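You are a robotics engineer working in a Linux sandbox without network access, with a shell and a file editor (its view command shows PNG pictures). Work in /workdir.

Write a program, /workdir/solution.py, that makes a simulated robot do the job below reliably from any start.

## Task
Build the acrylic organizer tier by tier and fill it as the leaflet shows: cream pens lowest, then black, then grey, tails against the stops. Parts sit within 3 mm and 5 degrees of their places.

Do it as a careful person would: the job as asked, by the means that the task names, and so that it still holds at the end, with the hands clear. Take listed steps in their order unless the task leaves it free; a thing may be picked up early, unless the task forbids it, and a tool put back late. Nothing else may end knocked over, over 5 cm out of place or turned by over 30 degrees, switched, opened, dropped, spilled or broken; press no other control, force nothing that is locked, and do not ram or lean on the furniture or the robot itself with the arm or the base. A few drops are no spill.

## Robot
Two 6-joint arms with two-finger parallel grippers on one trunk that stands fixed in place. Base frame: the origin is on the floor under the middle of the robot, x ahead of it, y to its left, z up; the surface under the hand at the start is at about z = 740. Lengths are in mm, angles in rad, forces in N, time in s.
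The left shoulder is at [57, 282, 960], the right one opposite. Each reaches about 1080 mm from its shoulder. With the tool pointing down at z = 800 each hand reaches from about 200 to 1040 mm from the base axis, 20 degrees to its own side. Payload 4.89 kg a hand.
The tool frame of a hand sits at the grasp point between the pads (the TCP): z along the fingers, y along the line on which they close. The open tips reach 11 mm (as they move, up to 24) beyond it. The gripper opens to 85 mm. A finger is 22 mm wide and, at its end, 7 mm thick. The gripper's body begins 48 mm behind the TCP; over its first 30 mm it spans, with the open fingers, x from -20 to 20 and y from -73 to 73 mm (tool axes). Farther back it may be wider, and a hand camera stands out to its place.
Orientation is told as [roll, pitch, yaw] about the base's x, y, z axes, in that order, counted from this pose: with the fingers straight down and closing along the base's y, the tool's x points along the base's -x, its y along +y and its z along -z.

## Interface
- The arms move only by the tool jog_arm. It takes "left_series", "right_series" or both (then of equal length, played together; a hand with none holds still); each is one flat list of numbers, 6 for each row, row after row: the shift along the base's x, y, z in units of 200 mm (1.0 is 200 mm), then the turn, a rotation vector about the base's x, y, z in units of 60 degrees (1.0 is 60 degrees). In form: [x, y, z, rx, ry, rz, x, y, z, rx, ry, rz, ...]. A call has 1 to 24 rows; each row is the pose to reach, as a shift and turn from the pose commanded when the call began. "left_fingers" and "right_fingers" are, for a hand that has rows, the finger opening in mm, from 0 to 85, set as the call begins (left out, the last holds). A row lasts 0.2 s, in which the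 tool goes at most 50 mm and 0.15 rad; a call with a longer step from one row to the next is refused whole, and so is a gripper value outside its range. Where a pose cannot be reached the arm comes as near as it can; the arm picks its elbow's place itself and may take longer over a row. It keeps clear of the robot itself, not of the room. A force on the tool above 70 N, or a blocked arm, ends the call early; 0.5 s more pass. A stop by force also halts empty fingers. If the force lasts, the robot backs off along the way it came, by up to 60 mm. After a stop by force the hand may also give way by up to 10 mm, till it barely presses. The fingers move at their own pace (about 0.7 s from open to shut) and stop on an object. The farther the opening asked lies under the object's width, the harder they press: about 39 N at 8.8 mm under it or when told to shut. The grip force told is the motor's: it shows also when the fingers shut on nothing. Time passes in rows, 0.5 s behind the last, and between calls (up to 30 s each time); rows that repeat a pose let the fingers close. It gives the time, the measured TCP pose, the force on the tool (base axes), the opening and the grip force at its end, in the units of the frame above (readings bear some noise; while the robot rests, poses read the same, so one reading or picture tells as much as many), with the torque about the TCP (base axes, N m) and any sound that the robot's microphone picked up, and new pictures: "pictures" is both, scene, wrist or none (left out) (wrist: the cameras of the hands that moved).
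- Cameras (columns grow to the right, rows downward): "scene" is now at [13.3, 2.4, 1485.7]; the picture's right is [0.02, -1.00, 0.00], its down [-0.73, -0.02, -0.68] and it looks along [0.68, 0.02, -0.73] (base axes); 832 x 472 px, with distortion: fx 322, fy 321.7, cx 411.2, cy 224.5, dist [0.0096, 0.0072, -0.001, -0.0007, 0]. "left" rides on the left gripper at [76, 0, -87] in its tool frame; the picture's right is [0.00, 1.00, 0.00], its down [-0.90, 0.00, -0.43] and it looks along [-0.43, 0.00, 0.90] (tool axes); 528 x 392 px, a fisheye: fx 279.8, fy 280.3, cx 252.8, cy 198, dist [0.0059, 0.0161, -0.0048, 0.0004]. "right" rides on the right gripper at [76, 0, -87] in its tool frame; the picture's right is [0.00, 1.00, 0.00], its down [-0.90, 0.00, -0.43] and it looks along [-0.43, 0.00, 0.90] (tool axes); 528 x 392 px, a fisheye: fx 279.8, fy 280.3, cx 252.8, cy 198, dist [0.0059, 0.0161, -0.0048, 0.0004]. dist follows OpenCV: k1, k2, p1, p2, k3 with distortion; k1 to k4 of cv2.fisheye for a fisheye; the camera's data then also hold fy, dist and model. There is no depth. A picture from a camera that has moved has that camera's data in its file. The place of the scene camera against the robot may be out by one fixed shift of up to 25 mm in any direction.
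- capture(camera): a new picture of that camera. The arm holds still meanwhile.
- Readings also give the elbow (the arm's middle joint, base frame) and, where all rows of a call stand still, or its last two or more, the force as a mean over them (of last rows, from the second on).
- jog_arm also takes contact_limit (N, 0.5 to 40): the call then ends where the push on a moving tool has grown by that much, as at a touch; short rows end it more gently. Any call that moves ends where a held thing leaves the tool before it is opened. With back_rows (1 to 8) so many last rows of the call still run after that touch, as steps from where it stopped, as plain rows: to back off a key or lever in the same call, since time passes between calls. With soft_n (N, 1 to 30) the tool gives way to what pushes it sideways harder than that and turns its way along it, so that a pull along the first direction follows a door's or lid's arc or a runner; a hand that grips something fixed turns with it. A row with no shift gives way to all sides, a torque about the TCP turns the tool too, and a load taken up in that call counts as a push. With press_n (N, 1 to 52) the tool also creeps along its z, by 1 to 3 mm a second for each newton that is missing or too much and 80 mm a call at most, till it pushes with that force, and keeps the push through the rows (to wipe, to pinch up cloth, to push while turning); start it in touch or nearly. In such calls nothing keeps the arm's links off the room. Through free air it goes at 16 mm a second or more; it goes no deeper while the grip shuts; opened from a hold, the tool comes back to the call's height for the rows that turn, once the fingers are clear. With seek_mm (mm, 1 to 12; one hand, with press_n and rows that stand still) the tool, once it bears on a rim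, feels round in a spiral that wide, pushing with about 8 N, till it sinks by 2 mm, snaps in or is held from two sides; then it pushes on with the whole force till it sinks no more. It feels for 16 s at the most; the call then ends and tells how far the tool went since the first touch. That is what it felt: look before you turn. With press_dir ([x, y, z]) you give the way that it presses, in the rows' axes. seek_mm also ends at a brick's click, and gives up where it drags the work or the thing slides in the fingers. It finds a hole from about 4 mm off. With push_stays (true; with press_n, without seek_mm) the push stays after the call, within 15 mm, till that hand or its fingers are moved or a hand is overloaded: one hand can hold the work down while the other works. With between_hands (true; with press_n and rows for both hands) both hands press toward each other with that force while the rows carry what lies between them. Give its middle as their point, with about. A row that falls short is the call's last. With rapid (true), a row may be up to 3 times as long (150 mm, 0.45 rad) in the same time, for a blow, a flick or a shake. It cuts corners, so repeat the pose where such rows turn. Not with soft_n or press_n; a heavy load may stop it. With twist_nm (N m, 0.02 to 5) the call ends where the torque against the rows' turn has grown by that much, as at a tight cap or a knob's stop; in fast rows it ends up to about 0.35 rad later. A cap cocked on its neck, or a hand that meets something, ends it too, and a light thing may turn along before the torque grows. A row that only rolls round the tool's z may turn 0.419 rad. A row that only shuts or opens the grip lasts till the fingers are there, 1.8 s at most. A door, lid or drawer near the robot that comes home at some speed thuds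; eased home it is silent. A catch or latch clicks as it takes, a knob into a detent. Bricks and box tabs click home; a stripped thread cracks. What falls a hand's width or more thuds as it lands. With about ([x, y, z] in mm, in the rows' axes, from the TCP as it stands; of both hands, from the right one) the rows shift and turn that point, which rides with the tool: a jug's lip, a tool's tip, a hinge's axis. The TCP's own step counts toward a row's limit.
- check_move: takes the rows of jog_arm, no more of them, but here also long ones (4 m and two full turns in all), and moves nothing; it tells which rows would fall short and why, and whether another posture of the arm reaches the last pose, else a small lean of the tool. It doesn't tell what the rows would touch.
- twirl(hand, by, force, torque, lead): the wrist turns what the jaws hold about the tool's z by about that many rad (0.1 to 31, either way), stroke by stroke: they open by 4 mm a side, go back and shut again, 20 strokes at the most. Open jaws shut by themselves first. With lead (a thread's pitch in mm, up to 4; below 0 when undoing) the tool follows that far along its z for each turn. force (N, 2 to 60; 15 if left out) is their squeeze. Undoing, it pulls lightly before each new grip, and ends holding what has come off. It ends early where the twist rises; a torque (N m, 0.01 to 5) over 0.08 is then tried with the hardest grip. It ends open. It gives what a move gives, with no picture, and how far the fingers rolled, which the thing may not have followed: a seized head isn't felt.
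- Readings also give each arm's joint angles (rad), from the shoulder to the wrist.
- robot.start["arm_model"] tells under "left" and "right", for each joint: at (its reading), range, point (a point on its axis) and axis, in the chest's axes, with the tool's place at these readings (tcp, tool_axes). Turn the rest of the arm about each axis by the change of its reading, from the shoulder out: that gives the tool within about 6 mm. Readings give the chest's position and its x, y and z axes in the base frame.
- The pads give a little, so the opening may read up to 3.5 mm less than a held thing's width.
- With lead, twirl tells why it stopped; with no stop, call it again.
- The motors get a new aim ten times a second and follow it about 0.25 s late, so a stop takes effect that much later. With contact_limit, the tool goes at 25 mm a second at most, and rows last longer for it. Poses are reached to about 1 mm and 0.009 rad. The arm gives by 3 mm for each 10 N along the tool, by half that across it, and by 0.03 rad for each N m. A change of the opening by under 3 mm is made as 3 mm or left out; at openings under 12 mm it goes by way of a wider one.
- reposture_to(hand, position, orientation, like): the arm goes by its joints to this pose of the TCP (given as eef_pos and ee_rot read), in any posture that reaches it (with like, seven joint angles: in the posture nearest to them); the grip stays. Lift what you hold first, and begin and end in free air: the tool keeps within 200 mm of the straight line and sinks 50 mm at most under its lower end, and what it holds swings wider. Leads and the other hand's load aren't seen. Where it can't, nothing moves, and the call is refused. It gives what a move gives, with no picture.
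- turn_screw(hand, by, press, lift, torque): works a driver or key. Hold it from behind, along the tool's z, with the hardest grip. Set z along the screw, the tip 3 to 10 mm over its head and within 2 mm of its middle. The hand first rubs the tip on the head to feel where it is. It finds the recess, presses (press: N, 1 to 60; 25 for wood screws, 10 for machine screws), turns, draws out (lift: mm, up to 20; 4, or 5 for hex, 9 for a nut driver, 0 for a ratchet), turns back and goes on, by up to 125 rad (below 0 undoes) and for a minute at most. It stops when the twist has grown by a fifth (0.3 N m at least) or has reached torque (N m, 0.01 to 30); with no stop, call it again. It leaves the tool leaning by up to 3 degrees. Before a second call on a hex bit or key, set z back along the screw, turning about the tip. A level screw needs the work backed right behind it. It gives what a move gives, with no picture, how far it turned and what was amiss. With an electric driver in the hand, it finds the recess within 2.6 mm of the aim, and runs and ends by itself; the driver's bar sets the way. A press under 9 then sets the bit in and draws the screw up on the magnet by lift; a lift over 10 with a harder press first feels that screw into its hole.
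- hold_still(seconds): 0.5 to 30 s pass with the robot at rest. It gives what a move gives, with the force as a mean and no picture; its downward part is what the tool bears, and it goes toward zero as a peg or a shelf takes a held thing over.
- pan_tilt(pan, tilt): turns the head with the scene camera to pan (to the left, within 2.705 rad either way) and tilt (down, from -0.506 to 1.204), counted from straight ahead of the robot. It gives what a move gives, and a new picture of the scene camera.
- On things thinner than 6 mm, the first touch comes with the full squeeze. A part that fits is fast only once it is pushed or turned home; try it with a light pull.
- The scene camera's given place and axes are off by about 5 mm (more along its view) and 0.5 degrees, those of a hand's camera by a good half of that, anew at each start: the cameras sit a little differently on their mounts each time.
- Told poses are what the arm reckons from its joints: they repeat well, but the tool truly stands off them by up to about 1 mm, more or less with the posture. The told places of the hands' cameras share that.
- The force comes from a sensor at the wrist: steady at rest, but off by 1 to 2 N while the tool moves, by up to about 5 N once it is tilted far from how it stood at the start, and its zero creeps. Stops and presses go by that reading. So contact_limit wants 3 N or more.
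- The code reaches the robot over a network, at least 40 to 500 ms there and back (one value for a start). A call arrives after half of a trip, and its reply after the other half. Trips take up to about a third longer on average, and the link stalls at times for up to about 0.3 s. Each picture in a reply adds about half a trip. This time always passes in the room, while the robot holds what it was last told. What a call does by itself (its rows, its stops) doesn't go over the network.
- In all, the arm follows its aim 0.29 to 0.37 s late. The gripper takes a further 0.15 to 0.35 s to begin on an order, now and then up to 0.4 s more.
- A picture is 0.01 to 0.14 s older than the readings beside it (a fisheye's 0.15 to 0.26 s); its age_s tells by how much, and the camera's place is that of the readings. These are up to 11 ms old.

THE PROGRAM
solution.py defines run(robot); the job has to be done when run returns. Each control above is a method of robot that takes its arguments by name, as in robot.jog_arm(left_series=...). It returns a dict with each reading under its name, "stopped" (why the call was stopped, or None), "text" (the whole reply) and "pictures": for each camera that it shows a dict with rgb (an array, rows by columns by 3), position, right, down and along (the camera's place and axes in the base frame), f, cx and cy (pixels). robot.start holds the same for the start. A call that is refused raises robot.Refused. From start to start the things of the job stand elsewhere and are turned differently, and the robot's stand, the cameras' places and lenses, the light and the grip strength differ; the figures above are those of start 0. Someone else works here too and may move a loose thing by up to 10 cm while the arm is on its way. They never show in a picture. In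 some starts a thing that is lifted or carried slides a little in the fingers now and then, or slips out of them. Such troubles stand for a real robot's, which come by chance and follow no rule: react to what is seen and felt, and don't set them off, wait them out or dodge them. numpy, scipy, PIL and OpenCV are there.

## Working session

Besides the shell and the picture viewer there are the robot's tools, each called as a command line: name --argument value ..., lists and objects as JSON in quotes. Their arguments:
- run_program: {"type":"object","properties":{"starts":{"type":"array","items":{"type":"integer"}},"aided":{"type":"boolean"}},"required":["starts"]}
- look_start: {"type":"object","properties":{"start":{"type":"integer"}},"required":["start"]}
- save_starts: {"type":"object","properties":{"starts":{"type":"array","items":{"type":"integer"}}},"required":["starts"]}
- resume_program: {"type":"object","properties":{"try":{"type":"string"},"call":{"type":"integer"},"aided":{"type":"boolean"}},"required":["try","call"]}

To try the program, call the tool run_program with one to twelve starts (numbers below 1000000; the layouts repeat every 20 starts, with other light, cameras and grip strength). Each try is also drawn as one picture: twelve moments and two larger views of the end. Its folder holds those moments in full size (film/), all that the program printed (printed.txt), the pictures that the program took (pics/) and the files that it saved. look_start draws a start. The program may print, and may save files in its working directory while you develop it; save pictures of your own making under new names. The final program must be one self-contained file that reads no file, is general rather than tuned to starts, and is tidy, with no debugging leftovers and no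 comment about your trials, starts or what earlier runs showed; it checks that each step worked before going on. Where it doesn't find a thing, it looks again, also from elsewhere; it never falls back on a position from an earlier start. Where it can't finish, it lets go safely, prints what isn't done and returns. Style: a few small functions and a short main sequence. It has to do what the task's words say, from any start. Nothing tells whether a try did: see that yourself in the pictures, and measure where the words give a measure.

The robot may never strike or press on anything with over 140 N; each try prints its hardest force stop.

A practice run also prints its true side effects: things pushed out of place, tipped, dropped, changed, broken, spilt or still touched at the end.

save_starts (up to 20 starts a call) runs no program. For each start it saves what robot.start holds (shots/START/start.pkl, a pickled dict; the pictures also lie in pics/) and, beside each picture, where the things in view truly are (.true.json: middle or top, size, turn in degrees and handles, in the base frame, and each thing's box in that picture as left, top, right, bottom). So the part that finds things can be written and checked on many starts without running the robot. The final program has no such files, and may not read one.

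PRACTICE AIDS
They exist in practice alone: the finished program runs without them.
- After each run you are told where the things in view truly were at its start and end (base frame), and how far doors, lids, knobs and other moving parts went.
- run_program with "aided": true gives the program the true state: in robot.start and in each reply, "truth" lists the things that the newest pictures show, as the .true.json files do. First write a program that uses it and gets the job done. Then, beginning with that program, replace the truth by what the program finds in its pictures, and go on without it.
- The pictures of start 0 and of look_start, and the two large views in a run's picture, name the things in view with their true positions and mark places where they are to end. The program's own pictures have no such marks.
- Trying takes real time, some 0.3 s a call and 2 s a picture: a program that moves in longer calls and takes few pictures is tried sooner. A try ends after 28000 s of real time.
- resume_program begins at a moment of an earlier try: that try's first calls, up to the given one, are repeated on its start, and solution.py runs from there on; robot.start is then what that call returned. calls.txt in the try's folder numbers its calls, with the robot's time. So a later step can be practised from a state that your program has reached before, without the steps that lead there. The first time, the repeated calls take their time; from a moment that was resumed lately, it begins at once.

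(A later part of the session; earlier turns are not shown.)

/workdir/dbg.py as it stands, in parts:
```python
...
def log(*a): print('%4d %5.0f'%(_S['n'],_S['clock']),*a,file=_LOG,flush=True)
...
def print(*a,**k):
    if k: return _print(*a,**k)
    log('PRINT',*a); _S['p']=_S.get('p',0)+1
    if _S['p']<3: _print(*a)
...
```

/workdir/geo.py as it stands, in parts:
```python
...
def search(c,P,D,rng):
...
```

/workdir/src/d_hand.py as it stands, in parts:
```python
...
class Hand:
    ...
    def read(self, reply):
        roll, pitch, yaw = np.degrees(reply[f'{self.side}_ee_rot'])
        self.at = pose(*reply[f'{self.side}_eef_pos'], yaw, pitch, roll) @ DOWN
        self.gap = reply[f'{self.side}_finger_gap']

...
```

run_program --starts '[1001,1002,1003,1004,1005,1007,1008,1009,1010,1012,1013,1014]' --aided true

```text
start 1001: the program ran to its end; ended at 1112 s after 604 calls; force stops 0; side effects: none; picture: runs/012_start1001/film.png
truly, at the start (base frame, mm): organizer base middle [506.0, 180.0, 760.0], turned 23.0 degrees; sign pen middle [450.0, -131.0, 756.0], turned 87.0 degrees; sign pen middle [610.0, -56.0, 756.0], turned -93.0 degrees; sign pen middle [602.0, -196.0, 756.0], turned 87.0 degrees; sign pen middle [453.0, -75.0, 756.0], turned 87.0 degrees; acrylic riser middle [482.0, 411.0, 769.0], turned -89.0 degrees; acrylic riser middle [618.0, 412.0, 769.0], turned -89.0 degrees; acrylic pen rest middle [481.0, 519.0, 757.0], turned -89.0 degrees; technical pen middle [455.0, -47.0, 756.0], turned 87.0 degrees; technical pen middle [607.0, -112.0, 756.0], turned 87.0 degrees; technical pen middle [448.0, -159.0, 756.0], turned -93.0 degrees; technical pen middle [604.0, -168.0, 756.0], turned 87.0 degrees; acrylic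 riser middle [483.0, 375.0, 769.0], turned -89.0 degrees; acrylic riser middle [619.0, 376.0, 769.0], turned -89.0 degrees; acrylic pen rest middle [617.0, 520.0, 757.0], turned -89.0 degrees; calligraphy pen middle [451.0, -103.0, 756.0], turned 87.0 degrees
truly, at the end (base frame, mm): organizer base middle [506.0, 180.0, 760.0], turned 23.0 degrees; sign pen middle [525.0, 168.0, 776.0], turned -158.0 degrees; sign pen middle [501.0, 158.0, 776.0], turned -157.0 degrees; sign pen middle [550.0, 178.0, 777.0], turned -157.0 degrees; sign pen middle [477.0, 147.0, 776.0], turned -156.0 degrees; acrylic riser middle [571.0, 208.0, 825.0], turned -157.0 degrees; acrylic riser middle [441.0, 154.0, 825.0], turned -157.0 degrees; acrylic pen rest middle [506.0, 181.0, 851.0], turned 23.0 degrees; technical pen middle [477.0, 147.0, 818.0], turned -159.0 degrees; technical pen middle [525.0, 168.0, 818.0], turned -157.0 degrees; technical pen middle [501.0, 157.0, 818.0], turned -153.0 degrees; technical pen middle [548.0, 178.0, 818.0], turned -156.0 degrees; acrylic riser middle [441.0, 153.0, 783.0], turned -157.0 degrees; acrylic riser middle [570.0, 208.0, 783.0], turned -157.0 degrees; acrylic pen rest middle [506.0, 181.0, 809.0], turned 23.0 degrees; calligraphy pen middle [477.0, 148.0, 860.0], turned -158.0 degrees

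start 1002: the program ran to its end; ended at 1249 s after 582 calls; force stops 0; side effects: none; picture: runs/012_start1002/film.png
truly, at the start (base frame, mm): organizer base middle [587.0, 101.0, 760.0], turned -104.0 degrees; sign pen middle [508.0, -144.0, 756.0], turned 82.0 degrees; sign pen middle [674.0, -82.0, 756.0], turned -98.0 degrees; sign pen middle [655.0, -220.0, 756.0], turned 82.0 degrees; sign pen middle [515.0, -88.0, 756.0], turned 82.0 degrees; acrylic riser middle [539.0, 364.0, 769.0], turned -90.0 degrees; acrylic riser middle [675.0, 363.0, 769.0], turned -90.0 degrees; acrylic pen rest middle [539.0, 472.0, 757.0], turned -90.0 degrees; technical pen middle [519.0, -61.0, 756.0], turned 82.0 degrees; technical pen middle [666.0, -137.0, 756.0], turned 82.0 degrees; technical pen middle [504.0, -172.0, 756.0], turned -98.0 degrees; technical pen middle [658.0, -193.0, 756.0], turned 82.0 degrees; acrylic riser middle [539.0, 328.0, 769.0], turned -90.0 degrees; acrylic riser middle [675.0, 327.0, 769.0], turned -90.0 degrees; acrylic pen rest middle [675.0, 471.0, 757.0], turned -90.0 degrees; calligraphy pen middle [511.0, -116.0, 756.0], turned 82.0 degrees
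truly, at the end (base frame, mm): organizer base middle [587.0, 103.0, 760.0], turned -104.0 degrees; sign pen middle [566.0, 95.0, 776.0], turned 78.0 degrees; sign pen middle [573.0, 120.0, 776.0], turned 78.0 degrees; sign pen middle [560.0, 69.0, 776.0], turned 76.0 degrees; sign pen middle [578.0, 145.0, 776.0], turned 77.0 degrees; acrylic riser middle [605.0, 171.0, 825.0], turned -104.0 degrees; acrylic riser middle [570.0, 35.0, 825.0], turned -105.0 degrees; acrylic pen rest middle [588.0, 103.0, 809.0], turned -104.0 degrees; technical pen middle [579.0, 146.0, 818.0], turned 76.0 degrees; technical pen middle [573.0, 120.0, 818.0], turned 78.0 degrees; technical pen middle [567.0, 96.0, 818.0], turned 78.0 degrees; technical pen middle [558.0, 70.0, 819.0], turned 75.0 degrees; acrylic riser middle [605.0, 171.0, 783.0], turned -104.0 degrees; acrylic riser middle [570.0, 35.0, 783.0], turned -104.0 degrees; acrylic pen rest middle [588.0, 103.0, 851.0], turned -104.0 degrees; calligraphy pen middle [579.0, 145.0, 860.0], turned 77.0 degrees

start 1003: the program ran to its end; ended at 1164 s after 584 calls; force stops 0; side effects: none; picture: runs/012_start1003/film.png
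truly, at the start (base frame, mm): organizer base middle [476.0, 123.0, 760.0], turned -76.0 degrees; sign pen middle [452.0, -169.0, 756.0], turned 86.0 degrees; sign pen middle [613.0, -96.0, 756.0], turned -94.0 degrees; sign pen middle [603.0, -236.0, 756.0], turned 86.0 degrees; sign pen middle [456.0, -113.0, 756.0], turned 86.0 degrees; acrylic riser middle [456.0, 377.0, 769.0], turned -95.0 degrees; acrylic riser middle [591.0, 364.0, 769.0], turned -95.0 degrees; acrylic pen rest middle [465.0, 484.0, 757.0], turned -95.0 degrees; technical pen middle [458.0, -85.0, 756.0], turned 86.0 degrees; technical pen middle [609.0, -152.0, 756.0], turned 86.0 degrees; technical pen middle [450.0, -197.0, 756.0], turned -94.0 degrees; technical pen middle [605.0, -208.0, 756.0], turned 86.0 degrees; acrylic riser middle [452.0, 341.0, 769.0], turned -95.0 degrees; acrylic riser middle [588.0, 329.0, 769.0], turned -95.0 degrees; acrylic pen rest middle [601.0, 472.0, 757.0], turned -95.0 degrees; calligraphy pen middle [454.0, -141.0, 756.0], turned 86.0 degrees
truly, at the end (base frame, mm): organizer base middle [476.0, 125.0, 760.0], turned -76.0 degrees; sign pen middle [461.0, 108.0, 776.0], turned 106.0 degrees; sign pen middle [454.0, 133.0, 776.0], turned 103.0 degrees; sign pen middle [466.0, 82.0, 776.0], turned 103.0 degrees; sign pen middle [448.0, 158.0, 776.0], turned 103.0 degrees; acrylic riser middle [458.0, 193.0, 825.0], turned 104.0 degrees; acrylic riser middle [493.0, 58.0, 825.0], turned 104.0 degrees; acrylic pen rest middle [475.0, 126.0, 851.0], turned -76.0 degrees; technical pen middle [448.0, 159.0, 818.0], turned 103.0 degrees; technical pen middle [454.0, 133.0, 818.0], turned 107.0 degrees; technical pen middle [458.0, 108.0, 819.0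], turned 108.0 degrees; technical pen middle [466.0, 83.0, 818.0], turned 104.0 degrees; acrylic riser middle [458.0, 193.0, 783.0], turned 104.0 degrees; acrylic riser middle [493.0, 57.0, 783.0], turned 104.0 degrees; acrylic pen rest middle [475.0, 125.0, 809.0], turned -76.0 degrees; calligraphy pen middle [447.0, 159.0, 860.0], turned 104.0 degrees

start 1004: the program ran to its end; ended at 1040 s after 590 calls; force stops 0; side effects: none; picture: runs/012_start1004/film.png
truly, at the start (base frame, mm): organizer base middle [463.0, -33.0, 760.0], turned -34.0 degrees; sign pen middle [405.0, -325.0, 756.0], turned 89.0 degrees; sign pen middle [562.0, -243.0, 756.0], turned -91.0 degrees; sign pen middle [561.0, -383.0, 756.0], turned 89.0 degrees; sign pen middle [406.0, -269.0, 756.0], turned 89.0 degrees; acrylic riser middle [427.0, 217.0, 769.0], turned -90.0 degrees; acrylic riser middle [563.0, 217.0, 769.0], turned -90.0 degrees; acrylic pen rest middle [427.0, 325.0, 757.0], turned -90.0 degrees; technical pen middle [406.0, -241.0, 756.0], turned 89.0 degrees; technical pen middle [562.0, -299.0, 756.0], turned 89.0 degrees; technical pen middle [405.0, -353.0, 756.0], turned -91.0 degrees; technical pen middle [561.0, -355.0, 756.0], turned 89.0 degrees; acrylic riser middle [427.0, 181.0, 769.0], turned -90.0 degrees; acrylic riser middle [563.0, 181.0, 769.0], turned -90.0 degrees; acrylic pen rest middle [563.0, 325.0, 757.0], turned -90.0 degrees; calligraphy pen middle [406.0, -297.0, 756.0], turned 89.0 degrees
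truly, at the end (base frame, mm): organizer base middle [462.0, -32.0, 760.0], turned -34.0 degrees; sign pen middle [461.0, -55.0, 776.0], turned 147.0 degrees; sign pen middle [441.0, -40.0, 776.0], turned 147.0 degrees; sign pen middle [484.0, -70.0, 776.0], turned 146.0 degrees; sign pen middle [419.0, -26.0, 776.0], turned 145.0 degrees; acrylic riser middle [520.0, -71.0, 783.0], turned 146.0 degrees; acrylic riser middle [520.0, -70.0, 825.0], turned 146.0 degrees; acrylic pen rest middle [462.0, -31.0, 809.0], turned -34.0 degrees; technical pen middle [419.0, -25.0, 818.0], turned 145.0 degrees; technical pen middle [441.0, -39.0, 818.0], turned 144.0 degrees; technical pen middle [463.0, -54.0, 818.0], turned 150.0 degrees; technical pen middle [484.0, -69.0, 818.0], turned 146.0 degrees; acrylic riser middle [404.0, 8.0, 783.0], turned 146.0 degrees; acrylic riser middle [404.0, 8.0, 825.0], turned 146.0 degrees; acrylic pen rest middle [462.0, -31.0, 851.0], turned -34.0 degrees; calligraphy pen middle [419.0, -25.0, 860.0], turned 145.0 degrees

start 1005: the program ran to its end; ended at 1073 s after 586 calls; force stops 0; side effects: none; picture: runs/012_start1005/film.png
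truly, at the start (base frame, mm): organizer base middle [666.0, 118.0, 760.0], turned -5.0 degrees; sign pen middle [511.0, -175.0, 756.0], turned 89.0 degrees; sign pen middle [669.0, -94.0, 756.0], turned -91.0 degrees; sign pen middle [666.0, -234.0, 756.0], turned 89.0 degrees; sign pen middle [512.0, -119.0, 756.0], turned 89.0 degrees; acrylic riser middle [542.0, 360.0, 769.0], turned -87.0 degrees; acrylic riser middle [678.0, 367.0, 769.0], turned -87.0 degrees; acrylic pen rest middle [537.0, 467.0, 757.0], turned -87.0 degrees; technical pen middle [513.0, -91.0, 756.0], turned 89.0 degrees; technical pen middle [668.0, -150.0, 756.0], turned 89.0 degrees; technical pen middle [510.0, -203.0, 756.0], turned -91.0 degrees; technical pen middle [666.0, -206.0, 756.0], turned 89.0 degrees; acrylic riser middle [544.0, 324.0, 769.0], turned -87.0 degrees; acrylic riser middle [680.0, 331.0, 769.0], turned -87.0 degrees; acrylic pen rest middle [673.0, 474.0, 757.0], turned -87.0 degrees; calligraphy pen middle [512.0, -147.0, 756.0], turned 89.0 degrees
truly, at the end (base frame, mm): organizer base middle [665.0, 118.0, 760.0], turned -5.0 degrees; sign pen middle [675.0, 98.0, 776.0], turned 178.0 degrees; sign pen middle [624.0, 102.0, 776.0], turned 178.0 degrees; sign pen middle [701.0, 97.0, 776.0], turned 175.0 degrees; sign pen middle [650.0, 99.0, 777.0], turned 179.0 degrees; acrylic riser middle [734.0, 113.0, 825.0], turned 175.0 degrees; acrylic riser middle [595.0, 125.0, 825.0], turned 175.0 degrees; acrylic pen rest middle [664.0, 119.0, 809.0], turned -5.0 degrees; technical pen middle [623.0, 104.0, 818.0], turned 173.0 degrees; technical pen middle [649.0, 102.0, 818.0], turned 178.0 degrees; technical pen middle [701.0, 98.0, 818.0], turned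 175.0 degrees; technical pen middle [674.0, 100.0, 818.0], turned 174.0 degrees; acrylic riser middle [594.0, 125.0, 783.0], turned 175.0 degrees; acrylic riser middle [734.0, 113.0, 783.0], turned 175.0 degrees; acrylic pen rest middle [664.0, 119.0, 851.0], turned -5.0 degrees; calligraphy pen middle [650.0, 102.0, 860.0], turned 174.0 degrees

start 1007: the program ran to its end; ended at 1163 s after 609 calls; force stops 0; side effects: none; picture: runs/012_start1007/film.png
truly, at the start (base frame, mm): organizer base middle [640.0, -13.0, 760.0], turned -105.0 degrees; sign pen middle [514.0, -310.0, 756.0], turned 88.0 degrees; sign pen middle [673.0, -231.0, 756.0], turned -92.0 degrees; sign pen middle [668.0, -371.0, 756.0], turned 88.0 degrees; sign pen middle [516.0, -254.0, 756.0], turned 88.0 degrees; acrylic riser middle [517.0, 208.0, 769.0], turned -87.0 degrees; acrylic riser middle [653.0, 215.0, 769.0], turned -87.0 degrees; acrylic pen rest middle [511.0, 315.0, 757.0], turned -87.0 degrees; technical pen middle [517.0, -226.0, 756.0], turned 88.0 degrees; technical pen middle [671.0, -287.0, 756.0], turned 88.0 degrees; technical pen middle [513.0, -338.0, 756.0], turned -92.0 degrees; technical pen middle [669.0, -343.0, 756.0], turned 88.0 degrees; acrylic riser middle [519.0, 172.0, 769.0], turned -87.0 degrees; acrylic riser middle [655.0, 180.0, 769.0], turned -87.0 degrees; acrylic pen rest middle [647.0, 323.0, 757.0], turned -87.0 degrees; calligraphy pen middle [515.0, -282.0, 756.0], turned 88.0 degrees
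truly, at the end (base frame, mm): organizer base middle [640.0, -13.0, 760.0], turned -105.0 degrees; sign pen middle [619.0, -20.0, 776.0], turned 78.0 degrees; sign pen middle [626.0, 5.0, 776.0], turned 77.0 degrees; sign pen middle [612.0, -46.0, 776.0], turned 75.0 degrees; sign pen middle [632.0, 30.0, 776.0], turned 76.0 degrees; acrylic riser middle [622.0, -80.0, 825.0], turned -105.0 degrees; acrylic riser middle [622.0, -80.0, 783.0], turned -105.0 degrees; acrylic pen rest middle [640.0, -11.0, 851.0], turned -105.0 degrees; technical pen middle [632.0, 31.0, 818.0], turned 76.0 degrees; technical pen middle [626.0, 6.0, 818.0], turned 77.0 degrees; technical pen middle [613.0, -45.0, 818.0], turned 76.0 degrees; technical pen middle [619.0, -19.0, 818.0], turned 74.0 degrees; acrylic riser middle [658.0, 56.0, 825.0], turned -105.0 degrees; acrylic riser middle [658.0, 55.0, 783.0], turned -105.0 degrees; acrylic pen rest middle [641.0, -12.0, 809.0], turned -105.0 degrees; calligraphy pen middle [631.0, 31.0, 860.0], turned 75.0 degrees

start 1008: the program ran to its end; ended at 1310 s after 640 calls; force stops 0; side effects: none; picture: runs/012_start1008/film.png
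truly, at the start (base frame, mm): organizer base middle [566.0, -19.0, 760.0], turned -175.0 degrees; sign pen middle [512.0, -312.0, 756.0], turned 89.0 degrees; sign pen middle [670.0, -232.0, 756.0], turned -91.0 degrees; sign pen middle [667.0, -372.0, 756.0], turned 89.0 degrees; sign pen middle [513.0, -256.0, 756.0], turned 89.0 degrees; acrylic riser middle [531.0, 218.0, 769.0], turned -91.0 degrees; acrylic riser middle [667.0, 216.0, 769.0], turned -91.0 degrees; acrylic pen rest middle [533.0, 326.0, 757.0], turned -91.0 degrees; technical pen middle [514.0, -228.0, 756.0], turned 89.0 degrees; technical pen middle [669.0, -288.0, 756.0], turned 89.0 degrees; technical pen middle [512.0, -340.0, 756.0], turned -91.0 degrees; technical pen middle [668.0, -344.0, 756.0], turned 89.0 degrees; acrylic riser middle [531.0, 182.0, 769.0], turned -91.0 degrees; acrylic riser middle [667.0, 180.0, 769.0], turned -91.0 degrees; acrylic pen rest middle [669.0, 324.0, 757.0], turned -91.0 degrees; calligraphy pen middle [513.0, -284.0, 756.0], turned 89.0 degrees
truly, at the end (base frame, mm): organizer base middle [567.0, -18.0, 760.0], turned -175.0 degrees; sign pen middle [553.0, -1.0, 776.0], turned 5.0 degrees; sign pen middle [578.0, 2.0, 776.0], turned 5.0 degrees; sign pen middle [526.0, -3.0, 776.0], turned 4.0 degrees; sign pen middle [604.0, 4.0, 776.0], turned 5.0 degrees; acrylic riser middle [637.0, -12.0, 825.0], turned 5.0 degrees; acrylic riser middle [498.0, -24.0, 825.0], turned 5.0 degrees; acrylic pen rest middle [568.0, -19.0, 851.0], turned -175.0 degrees; technical pen middle [605.0, 3.0, 818.0], turned 5.0 degrees; technical pen middle [579.0, 1.0, 818.0], turned 7.0 degrees; technical pen middle [553.0, 1.0, 819.0], turned 4.0 degrees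; technical pen middle [527.0, -3.0, 818.0], turned 5.0 degrees; acrylic riser middle [637.0, -12.0, 783.0], turned 5.0 degrees; acrylic riser middle [497.0, -24.0, 783.0], turned 5.0 degrees; acrylic pen rest middle [567.0, -18.0, 809.0], turned -175.0 degrees; calligraphy pen middle [605.0, 3.0, 860.0], turned 3.0 degrees

start 1009: the program ran to its end; ended at 1306 s after 619 calls; force stops 0; side effects: none; picture: runs/012_start1009/film.png
truly, at the start (base frame, mm): organizer base middle [562.0, 151.0, 760.0], turned -105.0 degrees; sign pen middle [409.0, -196.0, 756.0], turned 97.0 degrees; sign pen middle [554.0, -94.0, 756.0], turned -83.0 degrees; sign pen middle [571.0, -233.0, 756.0], turned 97.0 degrees; sign pen middle [403.0, -140.0, 756.0], turned 97.0 degrees; acrylic riser middle [427.0, 367.0, 769.0], turned -90.0 degrees; acrylic riser middle [563.0, 367.0, 769.0], turned -90.0 degrees; acrylic pen rest middle [427.0, 475.0, 757.0], turned -90.0 degrees; technical pen middle [399.0, -112.0, 756.0], turned 97.0 degrees; technical pen middle [561.0, -150.0, 756.0], turned 97.0 degrees; technical pen middle [413.0, -224.0, 756.0], turned -83.0 degrees; technical pen middle [568.0, -205.0, 756.0], turned 97.0 degrees; acrylic riser middle [427.0, 331.0, 769.0], turned -90.0 degrees; acrylic riser middle [563.0, 331.0, 769.0], turned -90.0 degrees; acrylic pen rest middle [563.0, 475.0, 757.0], turned -90.0 degrees; calligraphy pen middle [406.0, -168.0, 756.0], turned 97.0 degrees
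truly, at the end (base frame, mm): organizer base middle [562.0, 152.0, 760.0], turned -105.0 degrees; sign pen middle [541.0, 144.0, 776.0], turned 76.0 degrees; sign pen middle [552.0, 195.0, 777.0], turned 76.0 degrees; sign pen middle [534.0, 118.0, 776.0], turned 76.0 degrees; sign pen middle [547.0, 170.0, 776.0], turned 75.0 degrees; acrylic riser middle [544.0, 85.0, 825.0], turned -105.0 degrees; acrylic riser middle [544.0, 84.0, 783.0], turned -105.0 degrees; acrylic pen rest middle [563.0, 152.0, 851.0], turned -105.0 degrees; technical pen middle [554.0, 194.0, 818.0], turned 73.0 degrees; technical pen middle [547.0, 170.0, 818.0], turned 74.0 degrees; technical pen middle [534.0, 119.0, 818.0], turned 76.0 degrees; technical pen middle [540.0, 144.0, 818.0], turned 76.0 degrees; acrylic riser middle [580.0, 219.0, 825.0], turned -105.0 degrees; acrylic riser middle [580.0, 219.0, 783.0], turned -105.0 degrees; acrylic pen rest middle [562.0, 152.0, 809.0], turned -105.0 degrees; calligraphy pen middle [540.0, 145.0, 860.0], turned 78.0 degrees

start 1010: the program ran to its end; ended at 1147 s after 576 calls; force stops 0; side effects: none; picture: runs/012_start1010/film.png
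truly, at the start (base frame, mm): organizer base middle [479.0, 64.0, 760.0], turned 7.0 degrees; sign pen middle [470.0, -282.0, 756.0], turned 92.0 degrees; sign pen middle [623.0, -193.0, 756.0], turned -88.0 degrees; sign pen middle [627.0, -333.0, 756.0], turned 92.0 degrees; sign pen middle [468.0, -226.0, 756.0], turned 92.0 degrees; acrylic riser middle [464.0, 281.0, 769.0], turned -97.0 degrees; acrylic riser middle [599.0, 264.0, 769.0], turned -97.0 degrees; acrylic pen rest middle [477.0, 389.0, 757.0], turned -97.0 degrees; technical pen middle [467.0, -198.0, 756.0], turned 92.0 degrees; technical pen middle [624.0, -249.0, 756.0], turned 92.0 degrees; technical pen middle [471.0, -310.0, 756.0], turned -88.0 degrees; technical pen middle [626.0, -305.0, 756.0], turned 92.0 degrees; acrylic riser middle [459.0, 246.0, 769.0], turned -97.0 degrees; acrylic riser middle [594.0, 229.0, 769.0], turned -97.0 degrees; acrylic pen rest middle [612.0, 371.0, 757.0], turned -97.0 degrees; calligraphy pen middle [469.0, -254.0, 756.0], turned 92.0 degrees
truly, at the end (base frame, mm): organizer base middle [478.0, 64.0, 760.0], turned 7.0 degrees; sign pen middle [493.0, 47.0, 776.0], turned -168.0 degrees; sign pen middle [467.0, 43.0, 776.0], turned -171.0 degrees; sign pen middle [519.0, 49.0, 776.0], turned -172.0 degrees; sign pen middle [442.0, 41.0, 776.0], turned -172.0 degrees; acrylic riser middle [548.0, 72.0, 825.0], turned -173.0 degrees; acrylic riser middle [408.0, 56.0, 825.0], turned -174.0 degrees; acrylic pen rest middle [478.0, 64.0, 851.0], turned 7.0 degrees; technical pen middle [442.0, 40.0, 818.0], turned -173.0 degrees; technical pen middle [468.0, 44.0, 818.0], turned -174.0 degrees; technical pen middle [494.0, 46.0, 818.0], turned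 -173.0 degrees; technical pen middle [520.0, 49.0, 818.0], turned -173.0 degrees; acrylic riser middle [408.0, 56.0, 783.0], turned -174.0 degrees; acrylic riser middle [548.0, 72.0, 783.0], turned -173.0 degrees; acrylic pen rest middle [478.0, 64.0, 809.0], turned 7.0 degrees; calligraphy pen middle [441.0, 41.0, 860.0], turned -174.0 degrees

start 1012: the program ran to its end; ended at 1038 s after 569 calls; force stops 0; side effects: none; picture: runs/012_start1012/film.png
truly, at the start (base frame, mm): organizer base middle [539.0, 38.0, 760.0], turned 19.0 degrees; sign pen middle [472.0, -195.0, 756.0], turned 90.0 degrees; sign pen middle [628.0, -112.0, 756.0], turned -90.0 degrees; sign pen middle [627.0, -252.0, 756.0], turned 90.0 degrees; sign pen middle [472.0, -139.0, 756.0], turned 90.0 degrees; acrylic riser middle [449.0, 309.0, 769.0], turned -96.0 degrees; acrylic riser middle [585.0, 295.0, 769.0], turned -96.0 degrees; acrylic pen rest middle [461.0, 417.0, 757.0], turned -96.0 degrees; technical pen middle [472.0, -111.0, 756.0], turned 90.0 degrees; technical pen middle [628.0, -168.0, 756.0], turned 90.0 degrees; technical pen middle [472.0, -223.0, 756.0], turned -90.0 degrees; technical pen middle [628.0, -224.0, 756.0], turned 90.0 degrees; acrylic riser middle [446.0, 273.0, 769.0], turned -96.0 degrees; acrylic riser middle [581.0, 259.0, 769.0], turned -96.0 degrees; acrylic pen rest middle [596.0, 402.0, 757.0], turned -96.0 degrees; calligraphy pen middle [472.0, -167.0, 756.0], turned 90.0 degrees
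truly, at the end (base frame, mm): organizer base middle [537.0, 37.0, 760.0], turned 18.0 degrees; sign pen middle [555.0, 24.0, 776.0], turned -159.0 degrees; sign pen middle [531.0, 15.0, 776.0], turned -159.0 degrees; sign pen middle [581.0, 32.0, 776.0], turned -162.0 degrees; sign pen middle [506.0, 8.0, 776.0], turned -159.0 degrees; acrylic riser middle [471.0, 16.0, 825.0], turned -162.0 degrees; acrylic riser middle [471.0, 16.0, 783.0], turned -162.0 degrees; acrylic pen rest middle [537.0, 38.0, 851.0], turned 18.0 degrees; technical pen middle [506.0, 7.0, 818.0], turned -161.0 degrees; technical pen middle [531.0, 16.0, 818.0], turned -159.0 degrees; technical pen middle [555.0, 23.0, 818.0], turned -159.0 degrees; technical pen middle [580.0, 32.0, 818.0], turned -162.0 degrees; acrylic riser middle [604.0, 60.0, 825.0], turned -162.0 degrees; acrylic riser middle [604.0, 59.0, 783.0], turned -162.0 degrees; acrylic pen rest middle [537.0, 38.0, 809.0], turned 18.0 degrees; calligraphy pen middle [506.0, 7.0, 860.0], turned -159.0 degrees

start 1013: the program ran to its end; ended at 1079 s after 589 calls; force stops 0; side effects: none; picture: runs/012_start1013/film.png
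truly, at the start (base frame, mm): organizer base middle [541.0, 113.0, 760.0], turned 88.0 degrees; sign pen middle [502.0, -144.0, 756.0], turned 89.0 degrees; sign pen middle [659.0, -62.0, 756.0], turned -91.0 degrees; sign pen middle [657.0, -202.0, 756.0], turned 89.0 degrees; sign pen middle [502.0, -88.0, 756.0], turned 89.0 degrees; acrylic riser middle [531.0, 357.0, 769.0], turned -87.0 degrees; acrylic riser middle [666.0, 364.0, 769.0], turned -87.0 degrees; acrylic pen rest middle [524.0, 464.0, 757.0], turned -87.0 degrees; technical pen middle [503.0, -60.0, 756.0], turned 89.0 degrees; technical pen middle [658.0, -118.0, 756.0], turned 89.0 degrees; technical pen middle [501.0, -172.0, 756.0], turned -91.0 degrees; technical pen middle [657.0, -174.0, 756.0], turned 89.0 degrees; acrylic riser middle [533.0, 321.0, 769.0], turned -87.0 degrees; acrylic riser middle [668.0, 329.0, 769.0], turned -87.0 degrees; acrylic pen rest middle [660.0, 472.0, 757.0], turned -87.0 degrees; calligraphy pen middle [502.0, -116.0, 756.0], turned 89.0 degrees
truly, at the end (base frame, mm): organizer base middle [541.0, 112.0, 760.0], turned 88.0 degrees; sign pen middle [561.0, 124.0, 776.0], turned -91.0 degrees; sign pen middle [560.0, 98.0, 776.0], turned -90.0 degrees; sign pen middle [562.0, 150.0, 776.0], turned -92.0 degrees; sign pen middle [559.0, 73.0, 776.0], turned -89.0 degrees; acrylic riser middle [539.0, 42.0, 825.0], turned -92.0 degrees; acrylic riser middle [542.0, 182.0, 825.0], turned -91.0 degrees; acrylic pen rest middle [541.0, 112.0, 809.0], turned 88.0 degrees; technical pen middle [559.0, 73.0, 818.0], turned -90.0 degrees; technical pen middle [559.0, 98.0, 818.0], turned -91.0 degrees; technical pen middle [562.0, 124.0, 819.0], turned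 -89.0 degrees; technical pen middle [562.0, 150.0, 818.0], turned -92.0 degrees; acrylic riser middle [539.0, 42.0, 783.0], turned -92.0 degrees; acrylic riser middle [543.0, 182.0, 783.0], turned -92.0 degrees; acrylic pen rest middle [541.0, 112.0, 851.0], turned 89.0 degrees; calligraphy pen middle [559.0, 72.0, 860.0], turned -90.0 degrees

start 1014: the program ran to its end; ended at 1137 s after 578 calls; force stops 0; side effects: none; picture: runs/012_start1014/film.png
truly, at the start (base frame, mm): organizer base middle [525.0, -22.0, 760.0], turned -166.0 degrees; sign pen middle [464.0, -270.0, 756.0], turned 91.0 degrees; sign pen middle [618.0, -184.0, 756.0], turned -89.0 degrees; sign pen middle [620.0, -324.0, 756.0], turned 91.0 degrees; sign pen middle [463.0, -214.0, 756.0], turned 91.0 degrees; acrylic riser middle [476.0, 271.0, 769.0], turned -93.0 degrees; acrylic riser middle [612.0, 265.0, 769.0], turned -93.0 degrees; acrylic pen rest middle [481.0, 379.0, 757.0], turned -93.0 degrees; technical pen middle [462.0, -186.0, 756.0], turned 91.0 degrees; technical pen middle [619.0, -240.0, 756.0], turned 91.0 degrees; technical pen middle [464.0, -298.0, 756.0], turned -89.0 degrees; technical pen middle [620.0, -296.0, 756.0], turned 91.0 degrees; acrylic riser middle [474.0, 235.0, 769.0], turned -93.0 degrees; acrylic riser middle [610.0, 229.0, 769.0], turned -93.0 degrees; acrylic pen rest middle [616.0, 373.0, 757.0], turned -93.0 degrees; calligraphy pen middle [463.0, -242.0, 756.0], turned 91.0 degrees
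truly, at the end (base frame, mm): organizer base middle [526.0, -22.0, 760.0], turned -167.0 degrees; sign pen middle [509.0, -6.0, 776.0], turned 14.0 degrees; sign pen middle [535.0, -1.0, 776.0], turned 14.0 degrees; sign pen middle [484.0, -12.0, 776.0], turned 13.0 degrees; sign pen middle [560.0, 6.0, 776.0], turned 13.0 degrees; acrylic riser middle [459.0, -39.0, 825.0], turned 14.0 degrees; acrylic riser middle [595.0, -6.0, 825.0], turned 13.0 degrees; acrylic pen rest middle [527.0, -22.0, 809.0], turned -167.0 degrees; technical pen middle [561.0, 5.0, 818.0], turned 14.0 degrees; technical pen middle [536.0, -1.0, 818.0], turned 14.0 degrees; technical pen middle [510.0, -6.0, 818.0], turned 12.0 degrees; technical pen middle [485.0, -13.0, 818.0], turned 14.0 degrees; acrylic riser middle [458.0, -38.0, 783.0], turned 14.0 degrees; acrylic riser middle [594.0, -6.0, 783.0], turned 14.0 degrees; acrylic pen rest middle [527.0, -22.0, 851.0], turned -166.0 degrees; calligraphy pen middle [561.0, 5.0, 860.0], turned 16.0 degrees
```

```bash
cd /workdir && python3 summ.py 012; grep -h "FINAL" runs/012_start1001/log.txt runs/012_start1003/log.txt
```

```text
== 012_start1001 installs 20 [' 1112 END real 1516']
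    192 s5 seat -0.3 0.5 0.4 -0.1 0.0 0.2 12.0 stops 3
    381 s12 slide riser px 5.4 true (0.5, -1.1, -4.6) tilt 0
    401 s12 seat 0.7 -0.8 4.9 -0.0 -0.1 0.3 12.0 stops 7
    569 s18 seat 0.9 -0.5 1.0 0.0 -0.1 -0.3 12.0 stops 2
   final off: []
== 012_start1002 installs 20 [' 1248 END real 1581']
    123 s3 slide pen px 0.6 true (-0.6, 2.8, -0.3) tilt 82
    290 s9 slide pen px 1.3 true (-0.2, 2.2, 2.2) tilt 80
    572 s19 seat -0.3 -0.0 -0.6 -0.1 0.1 -0.4 12.1 stops 2
   final off: []
== 012_start1003 installs 20 [' 1163 END real 1520']
    100 s2 slide pen px 0.3 true (0.4, 2.7, -0.1) tilt 82
   final off: []
== 012_start1004 installs 20 [' 1040 END real 1455']
    283 s9 slide pen px 4.4 true (0.9, -1.5, 5.8) tilt 84
    309 s10 slide pen px 3.5 true (-0.5, -1.5, 3.5) tilt 80
    366 s12 slide riser px 5.6 true (-1.1, -0.9, -5.5) tilt 1
    383 s12 seat -0.6 -0.5 6.8 0.0 -0.1 0.0 12.0 stops 6
    561 s19 !!!REJECT 564.2 143.5 744.0 0.0 -0.0 89.8
   final off: [('tech', -13.5, -17.5, 78.0, 178.0, 82.0)]
== 012_start1005 installs 20 [' 1073 END real 1519']
    554 s19 !!!REJECT 665.3 35.0 744.0 0.0 0.0 1.6
   final off: [('tech', -14.5, -17.3, 78.0, -177.0, 82.0), ('tech', 10.5, -17.1, 78.0, 179.0, 82.0), ('tech', 37.6, -16.8, 78.0, -180.0, 82.0), ('call', -13.5, -17.2, 120.0, 179.0, 82.0)]
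== 012_start1007 installs 20 [' 1163 END real 1574']
    338 s10 slide pen px 3.2 true (0.5, -1.0, 4.7) tilt 85
    412 s13 !!!REJECT 510.9 314.7 744.0 0.0 0.0 -86.8
   final off: []
== 012_start1008 installs 20 [' 1309 END real 1620']
    177 s4 slide riser px 5.3 true (1.3, 0.3, -4.8) tilt 0
    197 s4 seat -0.0 -0.7 4.9 0.1 -0.2 0.0 12.0 stops 7
    386 s11 slide riser px 2.1 true (0.5, 0.7, -11.3) tilt 0
    406 s11 seat 1.1 -1.0 11.5 -0.1 0.4 -0.2 12.0 stops 7
   final off: []
== 012_start1009 installs 20 [' 1306 END real 1563']
    585 s19 !!!REJECT 730.8 182.5 744.0 -0.0 -0.0 75.4
   final off: []
== 012_start1010 installs 20 [' 1146 END real 1550']
    341 s11 slide riser px 3.3 true (-1.5, 0.8, -3.3) tilt 0
    352 s11 seat -1.3 1.0 4.1 0.1 0.0 -0.2 12.2 stops 4
   final off: []
== 012_start1012 installs 20 [' 1038 END real 1479']
    285 s9 slide pen px 1.2 true (-0.3, -1.3, 3.5) tilt 84
   final off: []
== 012_start1013 installs 20 [' 1079 END real 1531']
    296 s9 slide pen px 2.8 true (-0.2, -1.0, 2.7) tilt 83
   final off: []
== 012_start1014 installs 20 [' 1136 END real 1543']
    235 s7 slide pen px 0.3 true (-0.8, 0.4, 2.3) tilt 81
    375 s12 seat 1.3 0.0 0.4 0.0 0.0 0.8 12.0 stops 2
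    429 s14 slide pen px 0.5 true (-1.2, 0.7, 2.3) tilt 81
   final off: []
 603  1112 FINAL orga(0.0,0.0,20;0,0) sign(-39.6,-19.0,36;-179,82) sign(-13.2,-18.3,36;-180,82) sign(12.8,-18.5,36;179,82) rise(-70.4,0.5,43;-180,0) rise(69.9,0.8,43;-180,0) rest(0.4,0.9,69;0,0) tech(-39.6,-19.0,78;178,82) tech(-13.6,-19.2,78;-176,82) tech(12.8,-18.5,78;-180,82) tech(37.9,-18.3,78;-179,82) rise(-70.0,1.5,85;-180,0) rise(70.8,0.4,85;-180,0) rest(0.4,0.9,111;0,0) call(-39.2,-18.1,120;179,82) call(38.8,-18.6,120;-180,82)
 583  1163 FINAL orga(0.0,0.0,20;0,0) sign(-38.8,-19.2,36;179,82) sign(-13.1,-19.4,36;179,82) sign(12.9,-18.7,36;-178,82) sign(39.3,-20.1,36;179,82) rise(-70.3,-1.0,43;-180,0) rise(70.1,0.0,43;-180,0) rest(-0.2,-1.0,69;0,0) tech(-39.8,-18.9,78;179,82) tech(-13.1,-19.4,78;-177,82) tech(38.3,-19.9,78;-180,82) tech(12.1,-21.6,79;-176,82) rise(-70.3,-1.0,85;-180,0) rise(69.1,0.3,85;-180,0) rest(-1.2,-0.7,111;0,0) call(-40.0,-19.9,120;-180,82)
```

```bash
cd /workdir && for r in 1004 1008; do grep -E "STEP|pick|inhand|seat" runs/012_start$r/log.txt | awk '/STEP/{printf "\n%s %s ",$4,$5} /pick/{printf "%s ",$0} /inhand/{i=index($0,"px"); printf "%s ",substr($0,i)}' | sed 's/  */ /g' | cut -c1-150; done; sed -n 270,290p runs/012_start1004/calls.txt | cut -c1-260
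```

```text
0 cream 39 122 pick r 12.0 8.1 -0.0 17.9 179.9 -0.0 -90.0 px 0.3 true [([-0.9, -0.8, -0.3], 82)] 
1 cream 65 162 pick r 12.0 -7.6 0.0 18.2 179.5 0.0 90.0 px 1.1 true [([0.6, -1.5, 1.5], 82)] 
2 cream 91 205 pick r 12.0 7.8 0.0 17.8 -179.7 0.0 -90.0 px 0.5 true [([-0.8, -1.1, 0.6], 82)] 
3 cream 117 246 pick r 12.0 8.2 0.0 18.1 -179.7 0.0 -90.0 px 0.9 true [([-1.1, -1.0, 0.8], 82)] 
4 acrylic 147 294 pick l 12.0 -0.4 0.0 44.0 -179.5 -0.4 90.0 px 0.8 true [([-1.0, -0.5, 24.0], 1)] 
5 acrylic 172 337 pick l 12.0 0.3 0.0 44.7 -179.7 -0.1 90.0 px 0.8 true [([-1.0, -0.9, 24.0], 0)] 
6 acrylic 197 376 pick l 74.8 -0.2 8.6 20.4 -179.8 -0.0 -180.0 px 0.3 true [([-1.4, -0.1, 12.3], 0)] 
7 black 227 423 pick r 12.0 8.0 0.0 18.0 179.4 -0.0 -90.0 px 0.5 true [([-0.7, -1.1, 0.3], 82)] 
8 black 253 463 pick r 12.0 7.6 0.0 18.2 -178.5 -0.0 -90.0 px 0.2 true [([-1.1, -1.5, 1.4], 80)] 
9 black 279 503 pick r 12.0 -8.5 0.0 18.1 -179.6 -0.0 90.0 px 4.4 true [([0.9, -1.5, 5.8], 84)] 
10 black 305 547 pick r 11.6 8.2 -0.0 18.2 -177.3 0.0 -90.0 px 3.5 true [([-0.5, -1.5, 3.5], 80)] 
11 acrylic 337 600 pick l 12.0 -0.2 0.0 44.5 180.0 -0.5 90.0 px 1.0 true [([-1.3, -0.5, 24.7], 1)] 
12 acrylic 362 646 pick l 12.0 0.3 0.0 44.5 -179.6 -0.9 90.0 px 5.6 true [([-1.1, -0.9, 19.0], 1)] 
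13 acrylic 402 710 pick l 74.8 0.0 8.6 20.5 -179.9 -0.1 180.0 px 0.2 true [([-1.1, -0.1, 12.3], 0)] 
14 grey 432 759 pick r 12.0 8.6 -0.0 18.6 -179.9 -0.0 -90.0 px 0.7 true [([-0.9, -0.4, 1.4], 81)] 
15 grey 458 803 pick r 11.6 7.8 -0.0 17.7 -178.5 0.0 -90.0 px 0.5 true [] 
16 grey 484 850 pick r 12.0 -7.7 -0.0 18.2 178.8 -0.0 90.0 px 1.1 true [] 
17 grey 510 896 pick r 11.6 7.9 0.0 18.0 -179.2 0.0 -90.0 px 2.9 true [] 
18 wood 541 949 pick l 12.0 -0.6 0.0 34.9 180.0 -0.8 90.0 px 3.5 true [] 
19 wood 574 1014 pick l 12.0 0.2 0.0 35.3 180.0 -0.6 90.0 px 3.1 true [] 
 39 135 pick l 12.0 -0.0 0.0 35.3 179.9 -0.0 90.0 
0 cream 65 189 pick r 12.0 7.9 -0.0 18.4 179.4 -0.0 -90.0 px 0.6 true [([-2.1, 1.4, -1.3], 83)] 
1 cream 91 242 pick r 12.0 -8.0 -0.0 18.6 -178.0 -0.0 90.0 px 1.7 true [([-0.9, 1.9, 0.8], 80)] 
2 cream 117 290 pick r 12.0 8.4 0.0 17.7 179.4 -0.0 -90.0 px 0.6 true [([-2.1, 1.4, -1.2], 82)] 
3 cream 143 338 pick r 12.0 7.5 0.0 18.5 -179.4 0.0 -90.0 px 0.7 true [([-1.4, 1.2, 1.1], 82)] 
4 acrylic 173 395 pick l 12.0 -0.2 0.0 43.6 -179.7 0.2 90.0 px 5.3 true [([1.3, 0.3, 19.7], 0)] 
5 acrylic 216 473 pick l 12.0 -0.0 -0.0 43.6 -179.5 -0.4 90.0 px 0.4 true [([1.1, -0.3, 24.2], 1)] 
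6 acrylic 241 518 pick l 74.9 -0.2 8.6 20.7 -179.5 0.4 -180.0 px 0.2 true [([0.6, 0.8, 12.8], 1)] 
7 black 272 578 pick r 12.0 7.9 0.0 17.9 179.8 -0.0 -90.0 px 0.8 true [([-1.2, 1.0, 0.7], 82)] 
8 black 298 627 pick r 12.0 7.8 0.0 18.1 -179.9 -0.1 -90.0 px 0.6 true [([-1.7, 1.2, -0.0], 82)] 
9 black 324 677 pick r 12.0 -7.0 0.0 17.7 -179.5 0.0 90.0 px 1.1 true [([-1.8, 0.3, 0.5], 82)] 
10 black 350 728 pick r 12.0 8.4 -0.0 18.4 179.3 -0.0 -90.0 px 0.6 true [([-1.6, 0.7, -0.3], 83)] 
11 acrylic 382 790 pick l 12.0 -0.2 0.0 43.8 179.9 0.1 90.0 px 2.1 true [([0.5, 0.7, 13.2], 0)] 
12 acrylic 425 872 pick l 12.0 0.1 0.0 44.0 -179.9 -0.0 90.0 px 0.4 true [([0.9, 0.5, 24.5], 1)] 
13 acrylic 453 924 pick l 74.9 -0.2 8.6 20.3 -179.4 -0.1 -180.0 px 0.4 true [([0.4, 1.3, 13.1], 0)] 
14 grey 484 986 pick r 12.0 8.2 0.0 18.1 179.8 -0.0 -90.0 px 0.5 true [([-1.2, 1.1, 0.5], 82)] 
15 grey 510 1041 pick r 12.0 -8.6 -0.0 18.3 -179.6 0.0 90.0 px 1.8 true [] 
16 grey 536 1097 pick r 12.0 7.9 -0.0 18.1 179.1 0.0 -90.0 px 0.6 true [] 
17 grey 562 1155 pick r 12.0 8.2 0.0 18.1 179.0 0.0 -90.0 px 0.6 true [] 
18 wood 594 1215 pick l 12.0 -0.5 0.0 34.6 179.9 -0.2 90.0 px 0.9 true [] 
19 wood 620 1271 pick l 12.0 -0.3 0.0 35.4 -180.0 0.3 -90.0 px 0.7 true [] 
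270 490.7 s jog_arm
271 490.8 s capture
272 494.6 s jog_arm
273 496.5 s jog_arm
274 496.6 s capture
275 497.7 s jog_arm
276 499.9 s jog_arm
277 501.4 s jog_arm
278 501.5 s capture
279 503.3 s jog_arm
280 504.6 s jog_arm
281 508.8 s jog_arm
282 509.9 s jog_arm
283 510.0 s capture
284 511.2 s jog_arm
285 514.9 s jog_arm
286 516.4 s jog_arm
287 518.0 s jog_arm
288 519.5 s jog_arm
289 520.4 s jog_arm
290 522.3 s jog_arm
```

```bash
cd /workdir && grep -A14 "STEP 13" runs/012_start1007/log.txt | cut -c1-170; grep -A9 "STEP 19" runs/012_start100{4,5,9}/log.txt -h | grep -v -E "survey|inhand|hover" | cut -c1-170; python3 - <<'E'
import glob,re
# truth changes of things that are not the current load
for d in sorted(glob.glob('/workdir/runs/012_*')):
    L=open(d+'/log.txt').read().split('\n'); cur='';o=[]
    for l in L:
        m=re.search(r'STEP (\d+) (.*) real',l)
        if m: cur=m.group(1)
        m=re.search(r'TRUTH (.*) \[(.*), (.*), (.*)\]',l)
        if m and float(m.group(4))<772: o.append((cur,m.group(1),m.group(2),m.group(3)))
    if o: print(d[-4:],o)
E
```

```text
 405   767 STEP 13 acrylic pen rest real 1079
 407   771   loose v 116 l  [(510, 314, 743, 0.45)]
 412   782       TRUTH acrylic pen rest [548.0, 242.0, 757.0] -88.0 0
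 412   782   tri v [117, 118] 511.1 314.5 743.8 0.4 0.4 -86.9 [0.6, 0.0]
 412   782   !!!REJECT 510.9 314.7 744.0 0.0 0.0 -86.8
 415   787       TRUTH acrylic pen rest [553.0, 233.0, 757.0] -88.0 0
 415   787   loose v 119 l  [(552, 232, 743, 0.52)]
 420   800   tri v [120, 121] 553.1 231.8 744.3 0.4 -0.0 -87.7 [0.62, 0.7]
 425   809   pick l 74.8 -0.1 8.6 20.5 -179.6 0.1 -180.0
 429   814       TRUTH acrylic pen rest [640.0, -12.0, 879.0] -105.0 0
 429   814   inhand v 122 123 -0.1 -0.5 -0.2 0.0 0.0 -0.0 0.7 | -0.0 -0.5 -0.2 0.1 -0.0 0.0 0.73 | px 0.3 true [([-0.9, -0.8, 13.1], 0)] 
 429   814   hover 478 0.4
 431   820   seat 0.2 -1.3 0.2 0.1 -0.1 0.0 74.8 stops 0
 436   825       TRUTH acrylic pen rest [640.0, -12.0, 851.0] -105.0 0
 438   827   survey l v [124, 125] 639.9 -13.0 740.2 0.0 0.0 -105.0 [0.71, 0.72]
 554   968 STEP 19 wood rail real 1327
 556   974   loose v 155 l  [(564, 143, 744, 0.8)]
 561   989   tri v [156, 157] 563.0 144.8 748.4 -0.2 0.7 89.9 [0.83, 0.82]
 561   989   !!!REJECT 564.2 143.5 744.0 0.0 -0.0 89.8
 564   993   loose v 158 l  [(563, 144, 743, 0.68)]
 569  1008   tri v [159, 160] 563.7 144.8 747.3 -0.1 0.6 89.8 [0.83, 0.78]
 574  1014   pick l 12.0 0.2 0.0 35.3 180.0 -0.6 90.0
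 580  1026    STOP touch [519.6, -69.7, 880.8] 12.0 [-0.2, -0.1, 0.5]
--
 541   984 STEP 19 wood rail real 1416
 543   988   loose v 156 l  [(665, 34, 744, 0.72), (682, 294, 744, 0.79)]
 554  1018   tri v [159, 160] 572.6 200.1 744.7 0.1 0.1 174.6 [0.36, 0.0]
 554  1018   !!!REJECT 665.3 35.0 744.0 0.0 0.0 1.6
 565  1041   tri v [163, 164] 682.6 295.3 743.4 -0.2 -0.1 92.7 [0.86, 0.81]
 570  1048   pick l 12.1 -0.0 0.0 35.0 179.4 0.1 90.0
--
 571  1196 STEP 19 wood rail real 1486
 573  1200   loose v 162 l  [(730, 182, 744, 0.59), (559, 613, 743, 0.7)]
 585  1235   tri v [165, 166] 467.4 277.6 741.2 0.5 0.1 76.1 [0.41, 0.08]
 585  1235   !!!REJECT 730.8 182.5 744.0 -0.0 -0.0 75.4
 597  1266   tri v [169, 170] 562.3 616.4 740.6 -0.2 -0.3 89.7 [0.86, 0.86]
 602  1274   pick l 11.9 -0.2 0.0 34.8 179.7 0.3 -90.0
1007 [('13', 'acrylic pen rest', '548.0', '242.0'), ('13', 'acrylic pen rest', '553.0', '233.0')]
```

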